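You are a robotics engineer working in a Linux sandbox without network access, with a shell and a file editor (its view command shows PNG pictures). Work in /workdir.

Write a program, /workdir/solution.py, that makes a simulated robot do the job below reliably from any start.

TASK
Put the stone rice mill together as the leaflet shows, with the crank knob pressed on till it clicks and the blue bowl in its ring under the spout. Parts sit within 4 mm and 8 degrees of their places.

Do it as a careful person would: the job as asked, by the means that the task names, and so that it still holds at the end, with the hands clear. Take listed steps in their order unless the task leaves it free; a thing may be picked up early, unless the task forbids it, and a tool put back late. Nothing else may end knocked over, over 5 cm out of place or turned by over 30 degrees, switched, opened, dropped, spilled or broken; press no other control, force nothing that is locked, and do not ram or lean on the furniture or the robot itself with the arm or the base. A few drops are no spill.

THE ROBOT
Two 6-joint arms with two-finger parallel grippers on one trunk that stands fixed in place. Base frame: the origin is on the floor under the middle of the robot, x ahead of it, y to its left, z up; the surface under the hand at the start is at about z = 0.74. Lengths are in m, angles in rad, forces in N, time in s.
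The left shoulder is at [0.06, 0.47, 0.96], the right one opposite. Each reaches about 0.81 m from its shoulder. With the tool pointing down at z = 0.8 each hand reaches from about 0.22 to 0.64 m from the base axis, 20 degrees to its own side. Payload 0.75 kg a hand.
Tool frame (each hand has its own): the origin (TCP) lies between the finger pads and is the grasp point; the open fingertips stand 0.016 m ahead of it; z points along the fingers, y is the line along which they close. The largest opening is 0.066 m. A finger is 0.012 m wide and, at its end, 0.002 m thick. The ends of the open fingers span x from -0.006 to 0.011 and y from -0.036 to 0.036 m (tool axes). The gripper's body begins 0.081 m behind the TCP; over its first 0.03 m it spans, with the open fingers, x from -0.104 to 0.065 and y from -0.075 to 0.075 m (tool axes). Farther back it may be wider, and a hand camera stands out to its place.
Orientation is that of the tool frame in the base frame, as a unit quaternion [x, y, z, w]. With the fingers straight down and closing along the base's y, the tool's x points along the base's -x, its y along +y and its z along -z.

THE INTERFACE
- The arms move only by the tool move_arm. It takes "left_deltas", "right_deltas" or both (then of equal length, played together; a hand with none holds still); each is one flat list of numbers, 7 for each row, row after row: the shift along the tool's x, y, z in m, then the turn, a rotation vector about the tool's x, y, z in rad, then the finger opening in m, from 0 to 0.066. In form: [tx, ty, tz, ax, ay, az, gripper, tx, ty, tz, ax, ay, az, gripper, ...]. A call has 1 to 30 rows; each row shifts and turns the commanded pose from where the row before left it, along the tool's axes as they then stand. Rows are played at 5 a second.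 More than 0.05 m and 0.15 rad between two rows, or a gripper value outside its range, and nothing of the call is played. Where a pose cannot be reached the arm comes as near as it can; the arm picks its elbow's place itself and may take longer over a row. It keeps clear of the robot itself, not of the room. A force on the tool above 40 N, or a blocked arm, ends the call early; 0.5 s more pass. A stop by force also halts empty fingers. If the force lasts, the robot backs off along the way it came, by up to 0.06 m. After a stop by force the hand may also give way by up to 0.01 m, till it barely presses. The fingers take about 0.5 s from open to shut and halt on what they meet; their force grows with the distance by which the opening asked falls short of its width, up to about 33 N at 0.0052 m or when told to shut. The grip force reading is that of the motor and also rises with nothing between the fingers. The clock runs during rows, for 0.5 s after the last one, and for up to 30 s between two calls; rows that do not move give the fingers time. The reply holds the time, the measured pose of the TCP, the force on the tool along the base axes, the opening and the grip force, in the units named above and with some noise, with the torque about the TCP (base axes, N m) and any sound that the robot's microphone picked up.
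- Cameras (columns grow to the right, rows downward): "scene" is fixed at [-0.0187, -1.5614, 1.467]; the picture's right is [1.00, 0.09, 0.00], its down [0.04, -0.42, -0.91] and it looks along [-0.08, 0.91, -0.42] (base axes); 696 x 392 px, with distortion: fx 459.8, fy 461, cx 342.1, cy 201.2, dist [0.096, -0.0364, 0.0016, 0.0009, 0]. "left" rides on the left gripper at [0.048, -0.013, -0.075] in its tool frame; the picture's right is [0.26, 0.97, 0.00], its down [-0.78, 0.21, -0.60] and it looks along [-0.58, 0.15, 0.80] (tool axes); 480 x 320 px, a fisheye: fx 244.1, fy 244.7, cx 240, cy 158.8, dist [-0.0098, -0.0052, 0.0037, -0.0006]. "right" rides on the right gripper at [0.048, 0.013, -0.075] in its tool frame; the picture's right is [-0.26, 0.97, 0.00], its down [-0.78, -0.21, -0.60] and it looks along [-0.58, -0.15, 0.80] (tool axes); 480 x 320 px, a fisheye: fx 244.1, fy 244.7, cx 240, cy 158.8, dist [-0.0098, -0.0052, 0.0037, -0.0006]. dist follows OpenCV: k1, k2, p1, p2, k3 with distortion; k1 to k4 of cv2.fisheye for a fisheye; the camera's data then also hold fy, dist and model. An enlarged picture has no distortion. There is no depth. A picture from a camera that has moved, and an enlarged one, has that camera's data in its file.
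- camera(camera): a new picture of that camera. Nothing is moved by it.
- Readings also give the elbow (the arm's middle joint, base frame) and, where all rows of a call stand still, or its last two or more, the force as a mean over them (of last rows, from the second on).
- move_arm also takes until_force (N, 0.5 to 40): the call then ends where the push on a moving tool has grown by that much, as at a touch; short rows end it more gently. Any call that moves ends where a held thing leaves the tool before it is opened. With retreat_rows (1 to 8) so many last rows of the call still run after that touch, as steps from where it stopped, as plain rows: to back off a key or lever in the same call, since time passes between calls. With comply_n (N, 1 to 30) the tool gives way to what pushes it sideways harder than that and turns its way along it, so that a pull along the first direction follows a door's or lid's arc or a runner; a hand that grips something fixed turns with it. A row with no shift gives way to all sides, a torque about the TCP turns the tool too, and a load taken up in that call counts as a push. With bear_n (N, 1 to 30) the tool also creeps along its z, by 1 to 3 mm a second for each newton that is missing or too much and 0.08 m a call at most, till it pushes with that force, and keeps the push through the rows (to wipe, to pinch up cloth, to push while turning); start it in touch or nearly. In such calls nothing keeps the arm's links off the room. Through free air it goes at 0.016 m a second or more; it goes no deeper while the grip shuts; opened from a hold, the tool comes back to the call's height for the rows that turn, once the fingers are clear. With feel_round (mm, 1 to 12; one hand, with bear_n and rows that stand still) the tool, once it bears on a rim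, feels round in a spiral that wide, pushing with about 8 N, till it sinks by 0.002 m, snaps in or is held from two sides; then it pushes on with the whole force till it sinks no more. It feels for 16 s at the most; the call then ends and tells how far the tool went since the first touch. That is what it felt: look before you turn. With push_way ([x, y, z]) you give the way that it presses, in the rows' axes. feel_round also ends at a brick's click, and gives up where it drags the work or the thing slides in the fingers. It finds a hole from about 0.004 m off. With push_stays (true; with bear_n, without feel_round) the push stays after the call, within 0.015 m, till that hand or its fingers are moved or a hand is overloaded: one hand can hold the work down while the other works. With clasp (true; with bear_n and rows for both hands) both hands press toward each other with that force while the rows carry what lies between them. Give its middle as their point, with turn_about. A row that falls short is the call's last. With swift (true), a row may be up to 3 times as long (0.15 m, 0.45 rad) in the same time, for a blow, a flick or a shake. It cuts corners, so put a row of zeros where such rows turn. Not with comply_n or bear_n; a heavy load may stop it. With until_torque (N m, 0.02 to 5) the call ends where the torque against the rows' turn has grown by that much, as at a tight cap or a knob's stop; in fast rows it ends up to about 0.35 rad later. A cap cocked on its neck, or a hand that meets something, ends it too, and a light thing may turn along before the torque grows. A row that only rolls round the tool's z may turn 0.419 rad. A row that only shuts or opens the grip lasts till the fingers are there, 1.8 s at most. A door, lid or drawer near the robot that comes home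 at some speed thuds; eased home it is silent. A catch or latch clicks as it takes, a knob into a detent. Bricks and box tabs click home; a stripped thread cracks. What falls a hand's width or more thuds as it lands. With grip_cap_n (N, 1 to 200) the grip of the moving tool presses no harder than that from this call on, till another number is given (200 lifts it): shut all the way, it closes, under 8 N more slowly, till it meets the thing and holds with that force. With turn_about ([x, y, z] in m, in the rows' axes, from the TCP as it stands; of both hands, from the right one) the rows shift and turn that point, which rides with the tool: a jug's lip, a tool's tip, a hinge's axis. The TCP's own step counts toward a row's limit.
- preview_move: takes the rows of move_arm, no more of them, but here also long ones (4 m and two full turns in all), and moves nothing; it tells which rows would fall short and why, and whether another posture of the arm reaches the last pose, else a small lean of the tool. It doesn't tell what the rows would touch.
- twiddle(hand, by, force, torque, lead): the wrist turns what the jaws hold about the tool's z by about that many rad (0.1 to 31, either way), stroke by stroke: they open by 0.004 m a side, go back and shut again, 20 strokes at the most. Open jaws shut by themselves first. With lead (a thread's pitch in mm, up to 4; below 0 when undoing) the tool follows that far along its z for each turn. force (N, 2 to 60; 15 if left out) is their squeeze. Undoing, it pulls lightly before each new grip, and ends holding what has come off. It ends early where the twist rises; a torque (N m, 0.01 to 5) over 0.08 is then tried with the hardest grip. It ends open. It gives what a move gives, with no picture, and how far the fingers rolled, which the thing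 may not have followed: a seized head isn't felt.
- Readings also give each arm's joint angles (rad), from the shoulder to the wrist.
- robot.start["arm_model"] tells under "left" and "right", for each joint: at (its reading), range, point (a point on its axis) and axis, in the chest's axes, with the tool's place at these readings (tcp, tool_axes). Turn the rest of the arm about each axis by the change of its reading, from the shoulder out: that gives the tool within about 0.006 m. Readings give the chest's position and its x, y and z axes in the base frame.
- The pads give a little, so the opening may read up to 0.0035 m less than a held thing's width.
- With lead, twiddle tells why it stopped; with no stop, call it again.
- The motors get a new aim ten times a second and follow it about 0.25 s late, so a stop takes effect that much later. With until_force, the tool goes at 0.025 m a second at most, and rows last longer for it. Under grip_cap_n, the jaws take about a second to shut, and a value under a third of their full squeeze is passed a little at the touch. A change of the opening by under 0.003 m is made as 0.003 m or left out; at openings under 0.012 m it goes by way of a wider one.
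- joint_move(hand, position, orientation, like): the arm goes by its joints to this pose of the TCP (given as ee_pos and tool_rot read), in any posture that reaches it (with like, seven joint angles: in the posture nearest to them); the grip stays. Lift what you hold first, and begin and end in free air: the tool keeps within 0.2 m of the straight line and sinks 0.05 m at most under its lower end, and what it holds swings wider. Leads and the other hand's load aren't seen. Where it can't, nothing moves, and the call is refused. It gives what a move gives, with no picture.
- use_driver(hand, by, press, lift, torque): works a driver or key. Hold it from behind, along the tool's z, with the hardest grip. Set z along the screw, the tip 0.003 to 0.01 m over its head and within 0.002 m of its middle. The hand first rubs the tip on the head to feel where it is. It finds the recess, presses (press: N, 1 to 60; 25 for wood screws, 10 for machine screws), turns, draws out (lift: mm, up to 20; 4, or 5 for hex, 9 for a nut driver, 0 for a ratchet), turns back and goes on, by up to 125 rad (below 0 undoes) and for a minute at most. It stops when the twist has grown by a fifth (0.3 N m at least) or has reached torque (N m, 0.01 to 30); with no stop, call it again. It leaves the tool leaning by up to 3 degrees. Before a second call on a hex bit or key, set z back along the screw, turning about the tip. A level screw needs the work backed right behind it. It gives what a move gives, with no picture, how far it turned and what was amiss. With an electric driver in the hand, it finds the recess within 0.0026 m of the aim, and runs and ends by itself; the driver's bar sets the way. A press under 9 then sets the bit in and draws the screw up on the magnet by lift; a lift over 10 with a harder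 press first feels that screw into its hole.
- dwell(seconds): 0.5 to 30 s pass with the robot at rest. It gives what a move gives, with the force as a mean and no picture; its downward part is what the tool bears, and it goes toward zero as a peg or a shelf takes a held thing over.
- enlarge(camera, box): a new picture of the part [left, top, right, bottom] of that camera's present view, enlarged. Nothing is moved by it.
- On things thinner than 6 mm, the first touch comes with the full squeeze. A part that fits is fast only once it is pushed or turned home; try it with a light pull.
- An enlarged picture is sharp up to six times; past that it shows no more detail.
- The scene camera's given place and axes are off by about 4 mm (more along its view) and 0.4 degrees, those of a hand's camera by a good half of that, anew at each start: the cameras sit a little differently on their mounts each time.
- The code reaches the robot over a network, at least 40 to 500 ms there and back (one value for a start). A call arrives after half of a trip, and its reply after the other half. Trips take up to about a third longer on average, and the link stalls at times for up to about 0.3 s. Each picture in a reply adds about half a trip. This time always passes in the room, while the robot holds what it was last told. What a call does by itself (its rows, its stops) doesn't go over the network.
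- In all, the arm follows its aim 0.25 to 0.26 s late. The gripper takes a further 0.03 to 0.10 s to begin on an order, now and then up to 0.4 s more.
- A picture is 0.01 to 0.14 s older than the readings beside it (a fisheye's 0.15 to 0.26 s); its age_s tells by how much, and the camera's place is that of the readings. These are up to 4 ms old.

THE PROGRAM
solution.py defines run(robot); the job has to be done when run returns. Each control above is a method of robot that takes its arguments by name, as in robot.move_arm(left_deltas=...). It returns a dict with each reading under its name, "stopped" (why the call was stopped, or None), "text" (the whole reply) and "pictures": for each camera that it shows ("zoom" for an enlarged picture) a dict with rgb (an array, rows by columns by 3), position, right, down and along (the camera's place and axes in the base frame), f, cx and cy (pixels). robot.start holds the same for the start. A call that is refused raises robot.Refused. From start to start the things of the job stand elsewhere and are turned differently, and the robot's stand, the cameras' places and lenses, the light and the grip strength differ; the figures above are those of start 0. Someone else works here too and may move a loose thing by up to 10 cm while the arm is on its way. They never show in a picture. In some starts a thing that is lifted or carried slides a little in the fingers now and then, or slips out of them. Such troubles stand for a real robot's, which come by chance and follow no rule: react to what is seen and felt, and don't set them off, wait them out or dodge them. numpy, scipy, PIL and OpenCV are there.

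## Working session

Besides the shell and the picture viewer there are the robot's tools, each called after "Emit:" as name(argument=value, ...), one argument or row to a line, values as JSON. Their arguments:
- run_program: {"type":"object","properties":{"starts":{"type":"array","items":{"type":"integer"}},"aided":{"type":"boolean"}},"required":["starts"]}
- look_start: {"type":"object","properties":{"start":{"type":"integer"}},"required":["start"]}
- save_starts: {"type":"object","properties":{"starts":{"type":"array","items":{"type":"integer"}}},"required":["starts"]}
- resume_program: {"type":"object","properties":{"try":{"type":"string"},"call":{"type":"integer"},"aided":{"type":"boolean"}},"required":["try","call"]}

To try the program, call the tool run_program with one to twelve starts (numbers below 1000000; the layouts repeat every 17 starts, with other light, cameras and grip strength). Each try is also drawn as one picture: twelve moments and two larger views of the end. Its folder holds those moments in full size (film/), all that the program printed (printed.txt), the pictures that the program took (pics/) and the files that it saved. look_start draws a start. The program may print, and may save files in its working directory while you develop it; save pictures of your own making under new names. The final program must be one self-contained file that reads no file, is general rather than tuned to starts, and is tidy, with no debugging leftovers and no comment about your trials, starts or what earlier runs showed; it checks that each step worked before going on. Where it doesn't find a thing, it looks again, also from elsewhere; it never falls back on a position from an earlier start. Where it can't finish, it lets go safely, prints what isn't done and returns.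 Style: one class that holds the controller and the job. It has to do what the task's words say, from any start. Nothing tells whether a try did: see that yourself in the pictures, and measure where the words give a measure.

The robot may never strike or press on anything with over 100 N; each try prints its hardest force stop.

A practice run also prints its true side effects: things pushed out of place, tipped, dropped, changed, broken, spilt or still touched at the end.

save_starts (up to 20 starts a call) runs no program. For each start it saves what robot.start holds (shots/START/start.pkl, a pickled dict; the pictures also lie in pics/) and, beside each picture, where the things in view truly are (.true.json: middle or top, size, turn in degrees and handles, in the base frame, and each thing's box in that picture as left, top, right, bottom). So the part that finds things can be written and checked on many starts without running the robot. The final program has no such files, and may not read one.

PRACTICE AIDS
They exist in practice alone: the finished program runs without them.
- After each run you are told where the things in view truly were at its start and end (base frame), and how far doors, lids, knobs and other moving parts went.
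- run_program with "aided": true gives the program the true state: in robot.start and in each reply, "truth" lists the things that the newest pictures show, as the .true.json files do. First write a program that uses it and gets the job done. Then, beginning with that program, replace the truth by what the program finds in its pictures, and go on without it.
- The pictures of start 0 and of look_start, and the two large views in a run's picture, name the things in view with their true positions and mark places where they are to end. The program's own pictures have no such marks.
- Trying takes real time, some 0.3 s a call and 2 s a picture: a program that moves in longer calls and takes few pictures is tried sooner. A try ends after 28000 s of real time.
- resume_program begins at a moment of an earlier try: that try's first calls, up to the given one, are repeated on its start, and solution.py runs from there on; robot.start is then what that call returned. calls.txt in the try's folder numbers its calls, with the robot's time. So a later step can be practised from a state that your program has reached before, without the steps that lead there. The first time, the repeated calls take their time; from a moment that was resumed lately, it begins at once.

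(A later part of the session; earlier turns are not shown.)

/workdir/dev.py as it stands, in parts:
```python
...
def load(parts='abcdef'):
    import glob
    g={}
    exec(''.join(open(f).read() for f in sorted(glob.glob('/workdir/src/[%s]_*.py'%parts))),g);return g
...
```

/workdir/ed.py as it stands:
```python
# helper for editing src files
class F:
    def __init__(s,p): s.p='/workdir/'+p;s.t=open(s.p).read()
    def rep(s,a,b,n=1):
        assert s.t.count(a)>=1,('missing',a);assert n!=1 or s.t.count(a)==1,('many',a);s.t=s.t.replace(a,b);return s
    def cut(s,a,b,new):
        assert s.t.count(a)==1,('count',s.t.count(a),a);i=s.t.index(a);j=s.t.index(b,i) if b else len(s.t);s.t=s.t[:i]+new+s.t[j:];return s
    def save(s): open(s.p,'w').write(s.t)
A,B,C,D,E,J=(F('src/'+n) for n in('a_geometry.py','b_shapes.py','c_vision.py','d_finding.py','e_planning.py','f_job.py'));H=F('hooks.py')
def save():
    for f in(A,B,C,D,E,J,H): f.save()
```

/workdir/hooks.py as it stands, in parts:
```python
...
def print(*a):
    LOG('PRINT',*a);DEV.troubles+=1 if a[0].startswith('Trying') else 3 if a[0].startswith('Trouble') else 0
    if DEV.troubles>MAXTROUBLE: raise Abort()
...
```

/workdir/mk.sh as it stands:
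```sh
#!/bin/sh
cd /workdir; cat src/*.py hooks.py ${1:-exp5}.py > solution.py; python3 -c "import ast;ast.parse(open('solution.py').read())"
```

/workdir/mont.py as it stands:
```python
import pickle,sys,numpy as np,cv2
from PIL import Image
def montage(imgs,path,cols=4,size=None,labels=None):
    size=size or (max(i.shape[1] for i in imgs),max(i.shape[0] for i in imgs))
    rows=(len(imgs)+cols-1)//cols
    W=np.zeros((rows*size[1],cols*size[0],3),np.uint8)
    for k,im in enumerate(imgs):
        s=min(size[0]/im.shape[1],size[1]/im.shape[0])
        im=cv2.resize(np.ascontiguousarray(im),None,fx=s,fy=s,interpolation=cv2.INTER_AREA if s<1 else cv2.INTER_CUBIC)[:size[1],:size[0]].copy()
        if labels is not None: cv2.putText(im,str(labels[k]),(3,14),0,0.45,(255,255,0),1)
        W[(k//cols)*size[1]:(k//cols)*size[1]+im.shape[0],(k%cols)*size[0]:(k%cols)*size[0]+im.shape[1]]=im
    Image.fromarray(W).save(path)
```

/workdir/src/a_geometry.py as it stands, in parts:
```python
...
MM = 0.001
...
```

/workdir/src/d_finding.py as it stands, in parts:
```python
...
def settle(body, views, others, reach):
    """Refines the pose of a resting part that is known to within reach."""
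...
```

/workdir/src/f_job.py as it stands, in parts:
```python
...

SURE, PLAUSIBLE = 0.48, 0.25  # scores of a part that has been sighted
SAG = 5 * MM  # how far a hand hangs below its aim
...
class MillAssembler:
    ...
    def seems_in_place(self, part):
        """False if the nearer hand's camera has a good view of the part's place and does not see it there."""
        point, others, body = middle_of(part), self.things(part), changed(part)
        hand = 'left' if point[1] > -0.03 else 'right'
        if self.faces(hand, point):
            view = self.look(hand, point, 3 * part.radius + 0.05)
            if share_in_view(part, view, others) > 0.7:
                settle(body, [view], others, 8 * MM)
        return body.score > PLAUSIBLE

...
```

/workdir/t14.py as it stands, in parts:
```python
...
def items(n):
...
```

```bash
cd /workdir; sed -n 680,722p src/f_job.py; for s in 5 11 14 1 7; do echo "== $s"; grep -B1 -E 'SEEK' runs/034_start$s/log.txt | cut -c1-150; done; cat fv.py; cat t23.py
```

```text
            raise RuntimeError('the stone is not where it should be')
        self.note_turn(heading(rotate(inverse(stone.pose), body.pose[:3, 0])))
        return heading(rotate(inverse(stone.pose), -self.mill.pose[:3, 0]))

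    def note_turn(self, angle):
        motion = twist(np.r_[angle * Z, 0, 0, 0], origin(self.parts['stone'].pose))
        for part in self.parts.values():
            if part.seated and part.name not in ('peg', 'bush', 'bowl'):
                part.pose = motion @ part.pose

    def push_bar(self, angle):
        """Turns the stone by about the angle with shut fingers at its bar, while the other hand watches."""
        stone, sign = self.parts['stone'], np.sign(angle)
        start, done, aim = stone.pose, -sign * 12 * DEG, angle - sign * 3 * DEG
        hand, touch = best_poke(*bar_pokes(sign), start @ spin(Z, [done, angle / 2, angle]), self.things())
        self.park(other(hand))
        self.opening[hand] = 0.0
        self.travel(hand, shift(0.04 * Z) @ start @ spin(Z, done) @ touch)
        watched = len(self.watch(hand, apply(start, 0.05 * Z), (50, 35))) > 1
        self.approach(hand, start @ spin(Z, done) @ touch)
        for _ in range(12):
            while sign * (aim - done) > 0.3 * DEG:
                pose = start @ spin(Z, done)
                way = sign * unit(np.cross(Z, origin(pose @ touch) - origin(pose)))
                if self.lag(hand) @ way > 0.09:
                    break
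                step = np.clip(abs(aim - done) / 2, 0.7 * DEG, 6 * DEG) * norm(origin(touch)[:2])
                height = np.clip(self.miss(hand, pose @ touch)[5], -7 * MM, 3 * MM)  # friction holds the fingers
                self.steer(hand, shift(-height * Z) @ pose @ touch, step, way=way)
                done = wrap(heading(apply(inverse(start), origin(self.tool(hand)))) - heading(origin(touch)))
                if sign * done > 0:
                    self.note_turn(done - heading(rotate(inverse(start), stone.pose[:3, 0])))
            if watched:
                self.sight_stone(other(hand), 12 * DEG)
            left = sign * (angle - heading(rotate(inverse(start), stone.pose[:3, 0])))
            if not watched or left < 0.6 * DEG or sign * (aim - done) > 0.3 * DEG:
                break
            aim = done + sign * min(left if left < 2 * DEG else 0.7 * left, 12 * DEG)
        self.play(hand, [shift(SAG * Z) @ twist(np.r_[-sign * 8 * DEG * Z, 0, 0, 0], origin(start)) @ self.tool(hand)])
        self.rise(hand, 0.05)

    def turn_stone(self, tolerance):
        """Turns the stone until its bar points away from the spout."""
== 5
    review#41 hopper 0.23 [ 554.3 -366.9  788.5] t0 y0
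  SEEK hopper [ 0.55 -0.37  0.79]
--
    review#61 hopper 0.24 [ 554.5 -367.1  788.3] t0 y0
  SEEK hopper [ 0.55 -0.37  0.79]
--
    review#83 hopper 0.22 [ 554.5 -367.   788.3] t0 y0
  SEEK hopper [ 0.55 -0.37  0.79]
--
    review#98 hopper 0.24 [ 554.8 -366.8  787.7] t0 y0
  SEEK hopper [ 0.56 -0.37  0.79]
--
    review#112 hopper 0.24 [ 554.5 -366.9  787.9] t0 y0
  SEEK hopper [ 0.55 -0.37  0.79]
== 11
    review#33 hopper 0.23 [ 657.4 -281.9  770. ] t0 y0
  SEEK hopper [ 0.66 -0.28  0.77]
--
    review#51 hopper 0.22 [ 658.1 -281.9  770.1] t0 y0
  SEEK hopper [ 0.66 -0.28  0.77]
--
    review#66 hopper 0.25 [ 658.  -282.1  770.2] t0 y0
  SEEK hopper [ 0.66 -0.28  0.77]
--
    review#84 hopper 0.22 [ 657.5 -282.   770. ] t0 y0
  SEEK hopper [ 0.66 -0.28  0.77]
--
    review#100 hopper 0.20 [ 658.  -281.9  770. ] t0 y0
  SEEK hopper [ 0.66 -0.28  0.77]
--
    review#109 hopper 0.21 [ 657.9 -281.8  770.1] t0 y0
  SEEK hopper [ 0.66 -0.28  0.77]
--
    review#123 hopper 0.21 [ 658.  -281.5  770.1] t0 y0
  SEEK hopper [ 0.66 -0.28  0.77]
== 14
    identify#20 peg 0.21 [409.9 100.3 776.2] t0 y0 cpu 0.4
  SEEK peg [0.41 0.1  0.78]
--
    review#44 hopper 0.24 [ 728.9 -290.3  785.7] t0 y0
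  SEEK hopper [ 0.73 -0.29  0.79]
--
    review#57 hopper 0.24 [ 729.  -290.3  785.6] t0 y0
  SEEK hopper [ 0.73 -0.29  0.79]
--
    review#62 hopper 0.22 [ 729.5 -290.3  785.7] t0 y0
  SEEK hopper [ 0.73 -0.29  0.79]
== 1
    identify#13 peg 0.00 [ 288.  -554.4  748.9] t90 y84 cpu 0.6
  SEEK peg [ 0.29 -0.53  0.75]
== 7
PLAN knob left cost 3.4 30 seat t=804 cpu 1.2
  SEEK knob [0.47 0.36 0.76]
# python3 fv.py RUN id id ... [RUN id ...] : draws logged fits; vN = raw view of call N
from dev import *
G=load('abcde');globals().update(G);ims=[];L=[];size=400;cols=4
for a in sys.argv[1:]:
    if '=' in a: exec(a);continue
    if 'start' in a: D=pickle.load(open('runs/%s/data.pkl'%a,'rb'));V={v['call']:v for v in D['views']};run=a[9:];continue
    bodies,calls=([],[int(a[1:])]) if a[0]=='v' else D['fits'][int(a)]
    B=[Record(shape=SHAPES.get(b.name,MILL),pose=b.pose) for b in bodies]
    for c in calls: ims.append(draw(G,unpack(V[c]),B,S=1.3,spacing=6,gamma=.6));L.append('%s #%s c%d'%(run,a,c))
montage(ims,'/tmp/a.png',min(cols,len(ims)),(size,size),L)
from dev import *
import glob
G={};src=''.join(open(f).read() for f in sorted(glob.glob('/workdir/src/*.py')))+open('/workdir/hooks.py').read().replace("open('log.txt','w')","sys.stdout");G['sys']=sys;exec(src,G);globals().update(G);del print;np.set_printoptions(precision=3)
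def state(run,call):
    d=pickle.load(open('runs/%s/state_%03d.pkl'%(run,call),'rb'));return restore(None,d,call)
```

```bash
cd /workdir; export OMP_NUM_THREADS=1; python3 fv.py size=330 cols=5 034_start5 41 61 034_start11 33 100 034_start14 44 62 20 ; grep -B6 -A12 'SEEK peg' runs/034_start14/log.txt | grep -v '    s[0-9]' | cut -c1-160; grep -A10 'SEEK knob' runs/034_start7/log.txt | cut -c1-160
```

```text
  fingers 126 66.0 -> 65.5  0N
    review#17 stone 0.66 [605.6 331.9 772.9] t0 y-75
    review#18 knob 0.76 [458.  339.1 764.2] t0 y0
    review#19 hopper 0.29 [ 728.3 -290.2  785.8] t0 y0
PLAN peg left cost 3.3 35 seat t=196 cpu 1.3
    identify#20 peg 0.21 [409.9 100.3 776.2] t0 y0 cpu 0.4
  SEEK peg [0.41 0.1  0.78]
  fingers 137 66.0 -> 66.0  0N
  scan 137 left [0.41 0.1  0.78]
    identify#21 peg 0.52 [410.4 100.1 776.4] t0 y0 cpu 0.7
surveyed 139 cpu 0 
   peg 1.00 [410.4 100.1 776.4] t0 y0
  refresh#22 peg 1.00 [410.4 100.1 776.4] t0 y0 cpu 1.5
  SEEK knob [0.47 0.36 0.76]
  fingers 609 66.0 -> 65.7  0N
  scan 609 left [0.47 0.36 0.76]
    identify#78 knob 0.75 [415.4 444.1 763. ] t0 y0 cpu 0.9
surveyed 611 cpu 0 
   knob 1.00 [415.4 444.1 763. ] t0 y0
  refresh#79 knob 1.00 [415.4 444.1 763. ] t0 y0 cpu 2.8
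SNAP 611 
    review#80 knob 0.78 [415.7 443.8 763.1] t0 y0
    review#81 hopper 0.60 [ 668.9 -253.3  785.8] t0 y0
PLAN knob left cost 3.4 30 seat t=824 cpu 1.1
```

View /tmp/a.png

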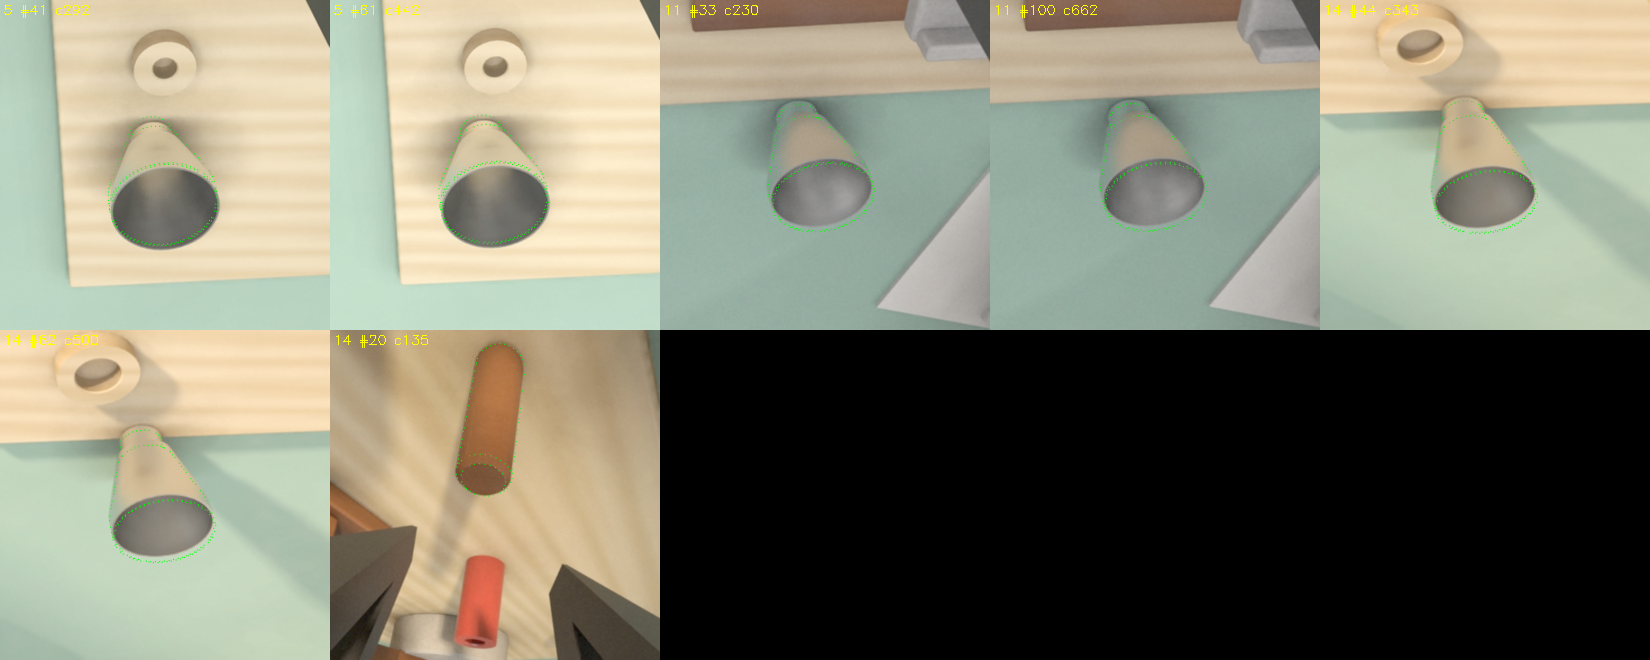

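```bash
cd /workdir; export OMP_NUM_THREADS=1; python3 - <<'E'
import json,glob
for f in sorted(glob.glob('shots/*/pics/000_scene.true.json')+glob.glob('shots/*/*scene*.true.json'))[:17]:
    d=json.load(open(f))
    d=d if isinstance(d,list) else d.get('things',d)
    for t in d:
        if 'hopper' in str(t.get('name')): print(f,{k:v for k,v in t.items() if k!='box'})
E
cat shapefit.py | head -50; cat dev.py
```

```text
shots/0/pics/000_scene.true.json {'name': 'rice hopper', 'centre': [0.516, -0.376, 0.785], 'size': [0.058, 0.058, 0.066], 'yaw': 49.0, 'tilt': 0, 'foot_top_z': [0.752, 0.818]}
shots/1/pics/000_scene.true.json {'name': 'rice hopper', 'centre': [0.605, -0.324, 0.785], 'size': [0.058, 0.058, 0.066], 'yaw': 81.0, 'tilt': 0, 'foot_top_z': [0.752, 0.818]}
shots/10/pics/000_scene.true.json {'name': 'rice hopper', 'centre': [0.663, -0.427, 0.761], 'size': [0.058, 0.058, 0.066], 'yaw': -92.0, 'tilt': 74, 'foot_top_z': [0.721, 0.802]}
shots/11/pics/000_scene.true.json {'name': 'rice hopper', 'centre': [0.658, -0.275, 0.773], 'size': [0.058, 0.058, 0.066], 'yaw': -97.0, 'tilt': 0, 'foot_top_z': [0.74, 0.806]}
shots/12/pics/000_scene.true.json {'name': 'rice hopper', 'centre': [0.677, -0.343, 0.785], 'size': [0.058, 0.058, 0.066], 'yaw': 106.0, 'tilt': 0, 'foot_top_z': [0.752, 0.818]}
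shots/13/pics/000_scene.true.json {'name': 'rice hopper', 'centre': [0.701, -0.304, 0.773], 'size': [0.058, 0.058, 0.066], 'yaw': -114.0, 'tilt': 0, 'foot_top_z': [0.74, 0.806]}
shots/14/pics/000_scene.true.json {'name': 'rice hopper', 'centre': [0.729, -0.29, 0.785], 'size': [0.058, 0.058, 0.066], 'yaw': -84.0, 'tilt': 0, 'foot_top_z': [0.752, 0.818]}
shots/15/pics/000_scene.true.json {'name': 'rice hopper', 'centre': [0.578, 0.006, 0.785], 'size': [0.058, 0.058, 0.066], 'yaw': 31.0, 'tilt': 0, 'foot_top_z': [0.752, 0.818]}
shots/16/pics/000_scene.true.json {'name': 'rice hopper', 'centre': [0.715, -0.294, 0.773], 'size': [0.058, 0.058, 0.066], 'yaw': 26.0, 'tilt': 0, 'foot_top_z': [0.74, 0.806]}
shots/2/pics/000_scene.true.json {'name': 'rice hopper', 'centre': [0.698, -0.18, 0.785], 'size': [0.058, 0.058, 0.066], 'yaw': -126.0, 'tilt': 0, 'foot_top_z': [0.752, 0.818]}
shots/3/pics/000_scene.true.json {'name': 'rice hopper', 'centre': [0.578, -0.344, 0.785], 'size': [0.058, 0.058, 0.066], 'yaw': -124.0, 'tilt': 0, 'foot_top_z': [0.752, 0.818]}
shots/4/pics/000_scene.true.json {'name': 'rice hopper', 'centre': [0.659, -0.24, 0.761], 'size': [0.058, 0.058, 0.066], 'yaw': 86.0, 'tilt': 73, 'foot_top_z': [0.721, 0.801]}
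shots/5/pics/000_scene.true.json {'name': 'rice hopper', 'centre': [0.56, -0.368, 0.785], 'size': [0.058, 0.058, 0.066], 'yaw': 117.0, 'tilt': 0, 'foot_top_z': [0.752, 0.818]}
shots/6/pics/000_scene.true.json {'name': 'rice hopper', 'centre': [0.692, -0.184, 0.773], 'size': [0.058, 0.058, 0.066], 'yaw': 109.0, 'tilt': 0, 'foot_top_z': [0.74, 0.806]}
shots/7/pics/000_scene.true.json {'name': 'rice hopper', 'centre': [0.663, -0.26, 0.785], 'size': [0.058, 0.058, 0.066], 'yaw': -167.0, 'tilt': 0, 'foot_top_z': [0.752, 0.818]}
shots/8/pics/000_scene.true.json {'name': 'rice hopper', 'centre': [0.645, -0.484, 0.785], 'size': [0.058, 0.058, 0.066], 'yaw': 20.0, 'tilt': 0, 'foot_top_z': [0.752, 0.818]}
shots/9/pics/000_scene.true.json {'name': 'rice hopper', 'centre': [0.633, -0.141, 0.785], 'size': [0.058, 0.058, 0.066], 'yaw': -35.0, 'tilt': 0, 'foot_top_z': [0.752, 0.818]}
from vis0 import *
def raw(shape,eye,step):
    out=[]
    for k,s in enumerate(shape):
        if s[0]=='rev':
            c=rev_contour(s[2],eye-s[1],step);c[0]=c[0]+s[1]
        else: c=box_contour(s[1],s[2],step)
        c[3]=c[3]+1000*k;out.append(c)
    return [np.concatenate(x) for x in zip(*out)]
def shapefit(fn,par,views,Ms,fixed=(),sched=((5,1.5),(4,1.0),(3,0.7),(3,0.6)),step=0.00213,skip=None,psig=2.0,pose_sig=(.05,.01)):
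    par=dict(par);keys=[k for k in par if k not in fixed];Ms=list(Ms);n=len(keys)
    for L,sig in sched:
        data=[]
        for v,M in zip(views,Ms):
            eye=inv(M)[:3,3];sh=fn(par);P,Tn,N,I=raw(sh,eye,step);Q=P+0.0003*N
            uv,nr=img_normals(v,M,P,Tn);ok=(hit(sh,Q,eye-Q)>1)&inside(v,uv)
            if skip: ok&=~skip(P,I)
            ok[ok]=~v.mask[uv[ok,1].astype(int),uv[ok,0].astype(int)]
            Js=np.zeros((ok.sum(),n))
            for j,k in enumerate(keys):
                for d in(1e-5,-1e-5):
                    P2=raw(fn({**par,k:par[k]+d}),eye,step)[0]
                    if len(P2)==len(P): Js[:,j]=((project(v,apply(M,P2[ok]))-uv[ok])*nr[ok]).sum(1)/d;break
            uv,nr=uv[ok],nr[ok];X=apply(M,P[ok]);c=X.mean(0)
            Jp=np.stack([((project(v,apply(twist(np.eye(6)[k]*1e-5,c),X))-uv)*nr).sum(1)/1e-5 for k in range(6)],1)
            data.append((Js,Jp,c,*edges(v,uv,nr,L)))
        xs=np.zeros(n);xp=np.zeros((len(views),6));pr=np.diag(1/np.array([pose_sig[0]]*3+[pose_sig[1]]*3)**2)
        for it in range(10):
            S=np.eye(n)/psig**2;g=np.zeros(n);keep=[];ws=[]
            for (Js,Jp,c,off,st),x in zip(data,xp):
                y,w=assoc(off,st,Js@xs+Jp@x,sig);ws.append(w.mean());w=w/sig**2
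                Hi=np.linalg.inv(Jp.T@(Jp*w[:,None])+pr);C=Js.T@(Jp*w[:,None]);gp=Jp.T@(w*y)
                S+=Js.T@(Js*w[:,None])-C@Hi@C.T;g+=Js.T@(w*y)-C@Hi@gp;keep.append((Hi,C,gp))
            xs=np.linalg.solve(S,g);xp=np.array([Hi@(gp-C.T@xs) for Hi,C,gp in keep])
        for j,k in enumerate(keys): par[k]+=xs[j]
        Ms=[twist(x,d[2])@M for x,d,M in zip(xp,data,Ms)]
    sd=np.sqrt(np.diag(np.linalg.inv(S)))
    print('fit',round(np.mean(ws),3),' '.join('%s=%.2f(%.2f)'%(k,par[k],s) for k,s in zip(keys,sd)))
    return par,Ms
def overlay(v,shape,M,S=1.4,step=0.003,img=None,col=(0,255,0)):
    P=contour(shape,inv(M)[:3,3],step)[0];return draw(v,project(v,apply(M,P)),col,img=img,S=S)
def mill_shape(p):
    g=lambda k:p[k]*1e-3
    prof=[(0,g('zb')),(g('Rb'),g('zb')),(g('R'),g('zb2')),(g('R2'),g('zc')),(g('Rc'),g('zr')),(g('Ri'),g('zr')),(g('Ri2'),g('zf')),(g('Rs2'),g('zf')),(g('Rs'),g('zs')),(g('rh'),g('zs')),(g('rh'),g('zs')-0.022),(0,g('zs')-0.022)]
    ring=[(g('r1'),g('zp')),(g('r2'),g('zp')),(g('r2'),g('zg')),(g('r1'),g('zg'))]
    return [('rev',np.zeros(3),prof),('box',(g('x0'),-g('w'),0),(g('x1'),g('w'),g('zp'))),('rev',np.array([g('xr'),0,0]),ring),
      ('box',(g('R')-0.004,-g('ws'),g('s0')),(g('xs'),g('ws'),g('s1'))),
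      ('box',(g('R')-0.004,-g('ws'),g('s1')),(g('xs2'),-g('wi'),g('s2'))),('box',(g('R')-0.004,g('wi'),g('s1')),(g('xs2'),g('ws'),g('s2'))),
      ('box',(g('l0'),-g('wl'),g('zp')),(g('l1'),g('wl'),g('zb'))),('box',(-g('l1'),-g('wl'),g('zp')),(-g('l0'),g('wl'),g('zb')))]
MILL=dict(zb=72,Rb=94,zb2=77,R=100,R2=100,zc=107,Rc=97,zr=110,Ri=90,Ri2=90,zf=94,Rs2=62,Rs=62,zs=112,rh=9,r1=29,r2=33,zp=12,zg=16,x0=-100,x1=225,w=75,xr=170,ws=20,wi=13,s0=84,s1=94,s2=106,xs=140,xs2=140,l0=42,l1=58,wl=65)
import sys,pickle,numpy as np,cv2
sys.path.insert(0,'/workdir')
from mont import montage
np.set_printoptions(precision=2,suppress=True,linewidth=170)
def load(parts='abcdef'):
    import glob
    g={}
    exec(''.join(open(f).read() for f in sorted(glob.glob('/workdir/src/[%s]_*.py'%parts))),g);return g
def draw(g,view,bodies,S=1.0,others=(),gamma=0.75,cols=((0,255,0),(255,0,255),(0,255,255),(255,255,0)),spacing=5):
    img=np.clip(255*(np.clip(view.image-12,0,255)/255.)**gamma,0,255).astype(np.uint8)
    img=cv2.resize(img,None,fx=S,fy=S,interpolation=cv2.INTER_CUBIC)
    for k,b in enumerate(bodies):
        P,_=g['outline'](b,view,[o for o in (*bodies,*others) if o is not b],spacing)
        for p in g['project'](view,P):
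            x,y=int(round((p[0]+.5)*S-.5)),int(round((p[1]+.5)*S-.5))
            if 0<=x<img.shape[1]-1 and 0<=y<img.shape[0]-1: img[y:y+(2 if S>1.2 else 1),x:x+(2 if S>1.2 else 1)]=cols[k%len(cols)]
    return img
def unpack(d):
    from types import SimpleNamespace as NS
    v=NS(**d);v.image=cv2.imdecode(d['image'],1).astype(np.float32)+12;v.directions={};v.colours=None;return v
def datasets():
    import glob
    return {int(p.split('start')[1].split('/')[0]):p for p in sorted(glob.glob('/workdir/runs/00[89]_*/data.pkl'))}
def truth(start):
    from truth_dev import TRUTH
    return {t['name']:t for t in TRUTH[start%17]}
def shape_fit(G,make,par,items,fixed=(),rounds=((5,1.5),(4,1),(3,.7),(3,.6)),sig=(0.15,0.5),psig=2.0,keep=None):
    """items: (view, pose, others); make(par)->shape. every item's pose gives by sig (deg, mm)."""
    from types import SimpleNamespace as NS
    par=dict(par);keys=[k for k in par if k not in fixed];n=len(keys);P0=[T for _,T,_ in items];xp=np.zeros((len(items),6));g=NS(**G)
    pr=np.diag(1/np.r_[[sig[0]*g.DEG]*3,[sig[1]*g.MM]*3]**2)
    def raw(p,v,T,step):
        pcs=[pc for s in make(p) for pc in g.solid_rim(s,g.apply(g.inverse(T),g.origin(v.pose)),step)];P,Tn,N=(g.rotate(T,np.concatenate(c)) for c in zip(*pcs));return P+g.origin(T),Tn,N
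    for L,s in rounds:
        data=[]
        for (v,T0,oth),x in zip(items,xp):
            c=g.apply(T0,make(par)[0].middle);T=g.twist(x,c)@T0;step=5.013*g.pixel_size(v,c);P,Tn,N=raw(par,v,T,step);ok=g.in_picture(v,g.project(v,P));eye=g.origin(v.pose)
            for b in(NS(shape=make(par),pose=T),*oth,*v.blockers): Q=P+3e-4*N;ok&=g.hit(b,Q,eye-Q)>1
            if keep: ok&=keep(g.apply(g.inverse(T),P))
            if ok.sum()<3: data.append(None);continue
            uv=g.project(v,P[ok]);nr=g.unit(g.project(v,P[ok]+1e-4*Tn[ok])-uv)[:,::-1]*[1,-1];Js=np.zeros((ok.sum(),n))
            for j,k in enumerate(keys):
                for d in(1e-4,-1e-4):
                    P2=raw({**par,k:par[k]+d},v,T,step)[0]
                    if len(P2)==len(P): Js[:,j]=((g.project(v,P2[ok])-uv)*nr).sum(1)/d;break
            Js[abs(Js)>50]=0
            Jp=np.stack([((g.project(v,g.apply(g.twist(np.eye(6)[k]*1e-5,c),P[ok]))-uv)*nr).sum(1)/1e-5 for k in range(6)],1)
            data.append((Js,Jp,*g.nearby_edges(v,uv,nr,L)))
        xs=np.zeros(n);dp=0*xp
        for it in range(10):
            S=np.eye(n)/psig**2;gg=np.zeros(n);K=[];ws=[]
            for d,x,x0 in zip(data,dp,xp):
                if d is None: K.append(None);continue
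                Js,Jp,off,st=d;l=np.minimum(st/.08,1)**2*np.exp(-.5*((off-(Js@xs+Jp@x)[:,None])/s)**2);t=l.sum(1)+1e-9;y=(l*off).sum(1)/t;w=t/(t+.08);ws.append(w.mean());w=w/(2*s)**2
                Hi=np.linalg.inv(Jp.T@(Jp*w[:,None])+pr);C=Js.T@(Jp*w[:,None]);gp=Jp.T@(w*y)-pr@x0;S+=Js.T@(Js*w[:,None])-C@Hi@C.T;gg+=Js.T@(w*y)-C@Hi@gp;K.append((Hi,C,gp))
            xs=np.linalg.solve(S,gg);dp=np.array([np.zeros(6) if k is None else k[0]@(k[2]-k[1].T@xs) for k in K])
        for j,k in enumerate(keys): par[k]+=xs[j]
        xp=xp+dp
    print('fit',round(np.mean(ws),2),' '.join('%s=%.2f(%.2f)'%(k,par[k],s) for k,s in zip(keys,np.sqrt(np.diag(np.linalg.inv(S))))))
    return par,[g.twist(x,g.apply(T0,make(par)[0].middle))@T0 for x,T0 in zip(xp,P0)]
```

```bash
cd /workdir; export OMP_NUM_THREADS=1; for s in 5 14 11 4; do grep -E 'hopper' runs/034_start$s/log.txt | grep -E 'refresh|load#|confirm' | tail -5 | cut -c1-130; echo; done
```

```text
  refresh#120 hopper 1.00 [ 554.8 -364.8  788.2] t0 y-90 cpu 0.2
  load#121 c865 hopper 0.85 slid [-1.6 -0.3 -0.3] [-0.5 -0.5  0.4] tilt 0.9 | tgt 0.78/352 [ 2.1  0.7 -0.5] rel [-2.8 -3.5 29.7] c
  load#122 c873 hopper 0.85 slid [-0.3  0.3 -0.2] [-0.  -0.1  0. ] tilt 0.3 | tgt 0.79/327 [ 2.2  1.  -0.1] rel [-1.3  0.9 11.3] c
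  load#123 c891 hopper 0.88 slid [ 1.8 -0.4 -1. ] [ 0.1  1.8 -0.1] tilt 1.5 | tgt 0.82/273 [ 2.4 -0.4 -0.8] rel [ -0.1   0.6 -13. 
  confirm#124 hopper 0.89/339 0.84 [-0.1 -0.1  0.3] True

  refresh#85 hopper 1.00 [ 724.8 -291.4  785.5] t0 y30 cpu 0.2
  load#86 c713 hopper 0.83 slid [ 1.   0.4 -1.7] [-0.   1.8  0. ] tilt 3.6 | tgt 0.73/314 [ 1.3 -0.5 -0.1] rel [-3.2 -2.3 25.8] cp
  load#87 c717 hopper 0.85 slid [-0.1  0.1 -0.2] [-0.  -0.1  0. ] tilt 3.9 | tgt 0.75/277 [ 1.3 -0.2  0.2] rel [-2.6 -2.1  2.5] cp
  load#88 c740 hopper 0.88 slid [ 0.5 -0.7 -1.2] [ 0.2  1.  -0.2] tilt 1.8 | tgt 0.73/243 [ 1.4 -0.6 -0.2] rel [ -0.7  -0.1 -13. ]
  confirm#89 hopper 0.87/320 0.78 [-0.6 -0.   0.4] True

  refresh#132 hopper 1.00 [ 654.4 -281.3  769.8] t0 y15 cpu 0.2
  load#133 c913 hopper 0.85 slid [0.  1.9 0.5] [ 0.2  0.  -0.1] tilt 1.1 | tgt 0.75/359 [-0.2 -0.2  0. ] rel [-3.9 -2.8 31.1] cpu 
  load#134 c923 hopper 0.84 slid [ 0.2 -0.4  0.1] [ 0.1  0.  -0.1] tilt 0.1 | tgt 0.73/362 [-0.4 -1.  -0.4] rel [-0.2 -0.4 14. ] c
  load#135 c942 hopper 0.87 slid [ 1.   0.3 -1. ] [-0.2  1.2  0.1] tilt 0.9 | tgt 0.74/290 [-0.5  0.7  0.3] rel [ -0.2  -0.4 -13.5
  confirm#136 hopper 0.87/357 0.74 [-0.1  0.2  0.1] True

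  refresh#97 hopper 1.00 [314.3 133.3 773.4] t73 y80 cpu 0.7
  load#98 c689 hopper 0.83 slid [ 1.5 -0.1 -0.3] [ 1.   0.4 -0.6] tilt 1.6 | tgt 0.75/341 [ 1.1 -0.7  0.2] rel [-6.1  3.7 30.6] cp
  load#99 c701 hopper 0.82 slid [ 0.1  0.3 -0. ] [-0.2  0.   0.1] tilt 0.6 | tgt 0.72/335 [ 1.1 -0.2  0. ] rel [ 0.5  0.5 13.6] cp
  load#100 c721 hopper 0.86 slid [ 1.1 -0.1 -0.6] [-0.1  1.1  0.1] tilt 0.6 | tgt 0.70/295 [ 1.3 -1.1  0.1] rel [ -0.1   1.  -13.5
  confirm#101 hopper 0.87/344 0.79 [0.  0.1 0.4] True
```

```bash
cd /workdir; export OMP_NUM_THREADS=1; python3 fv.py size=480 cols=3 034_start5 121 034_start4 98 97 034_start14 85
```

```text
(no output)
```

View /tmp/a.png

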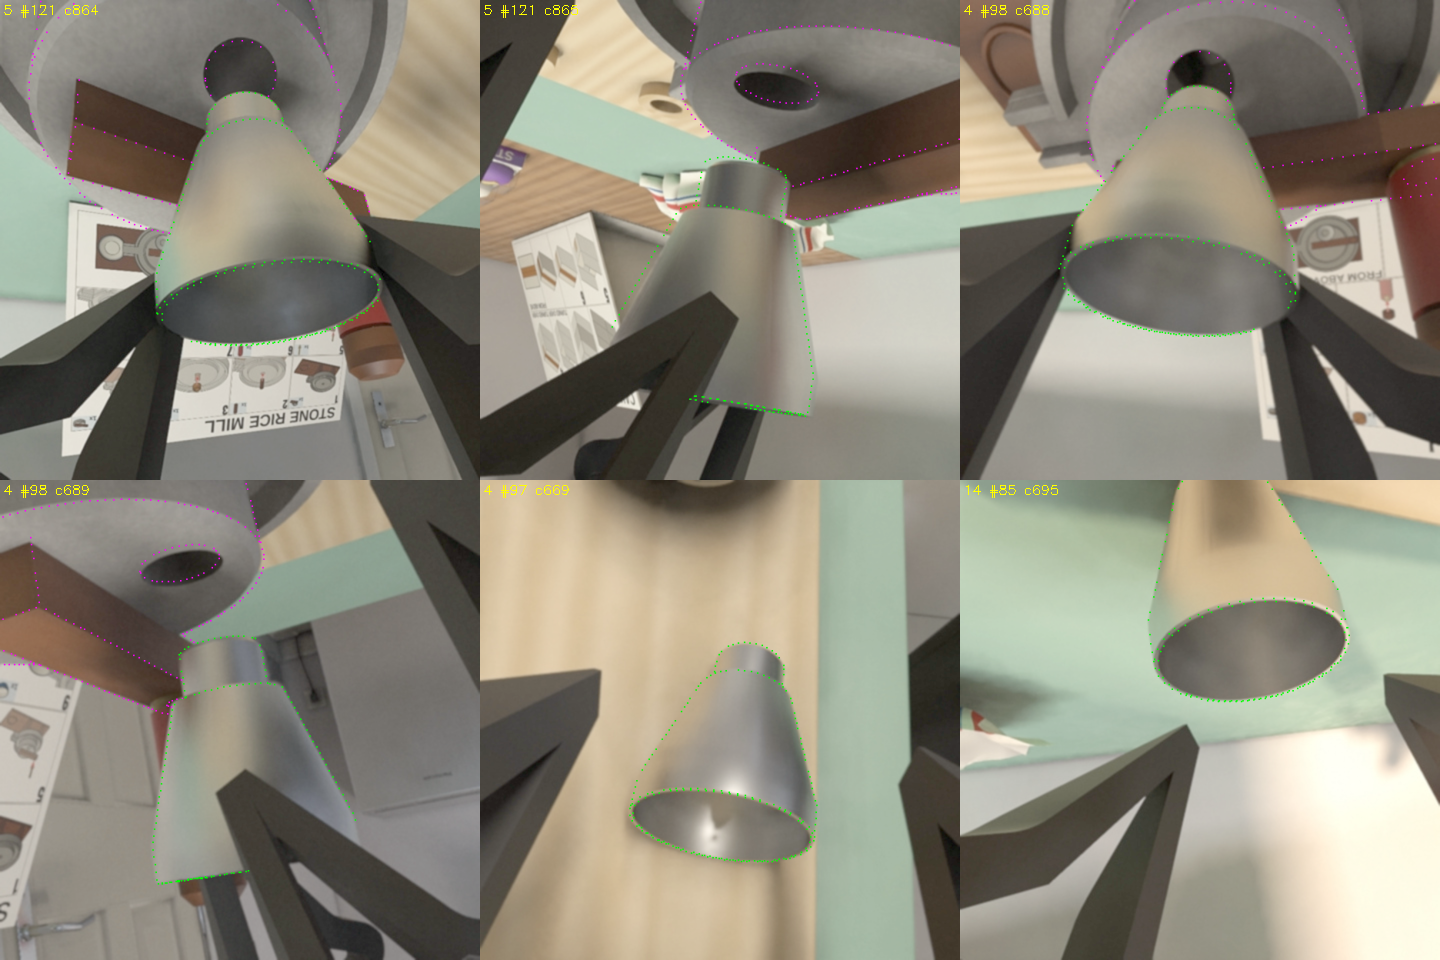

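```bash
cd /workdir; cp -r src src_c8a; cat > e1.py <<'E'
from ed import *
J.rep("SURE, PLAUSIBLE = 0.48, 0.25  # scores of a part that has been sighted","SURE, PLAUSIBLE, FAINT = 0.48, 0.25, 0.14  # scores of a part that has been sighted")
J.rep("""                settle(body, [view], others, 8 * MM)
        return body.score > PLAUSIBLE""","""                settle(body, [view], others, 8 * MM)
        return body.score > FAINT""")
save()
E
python3 e1.py; ./mk.sh; ls resume.txt; nproc
```

```text
2ls: cannot access 'resume.txt': No such file or directory
```

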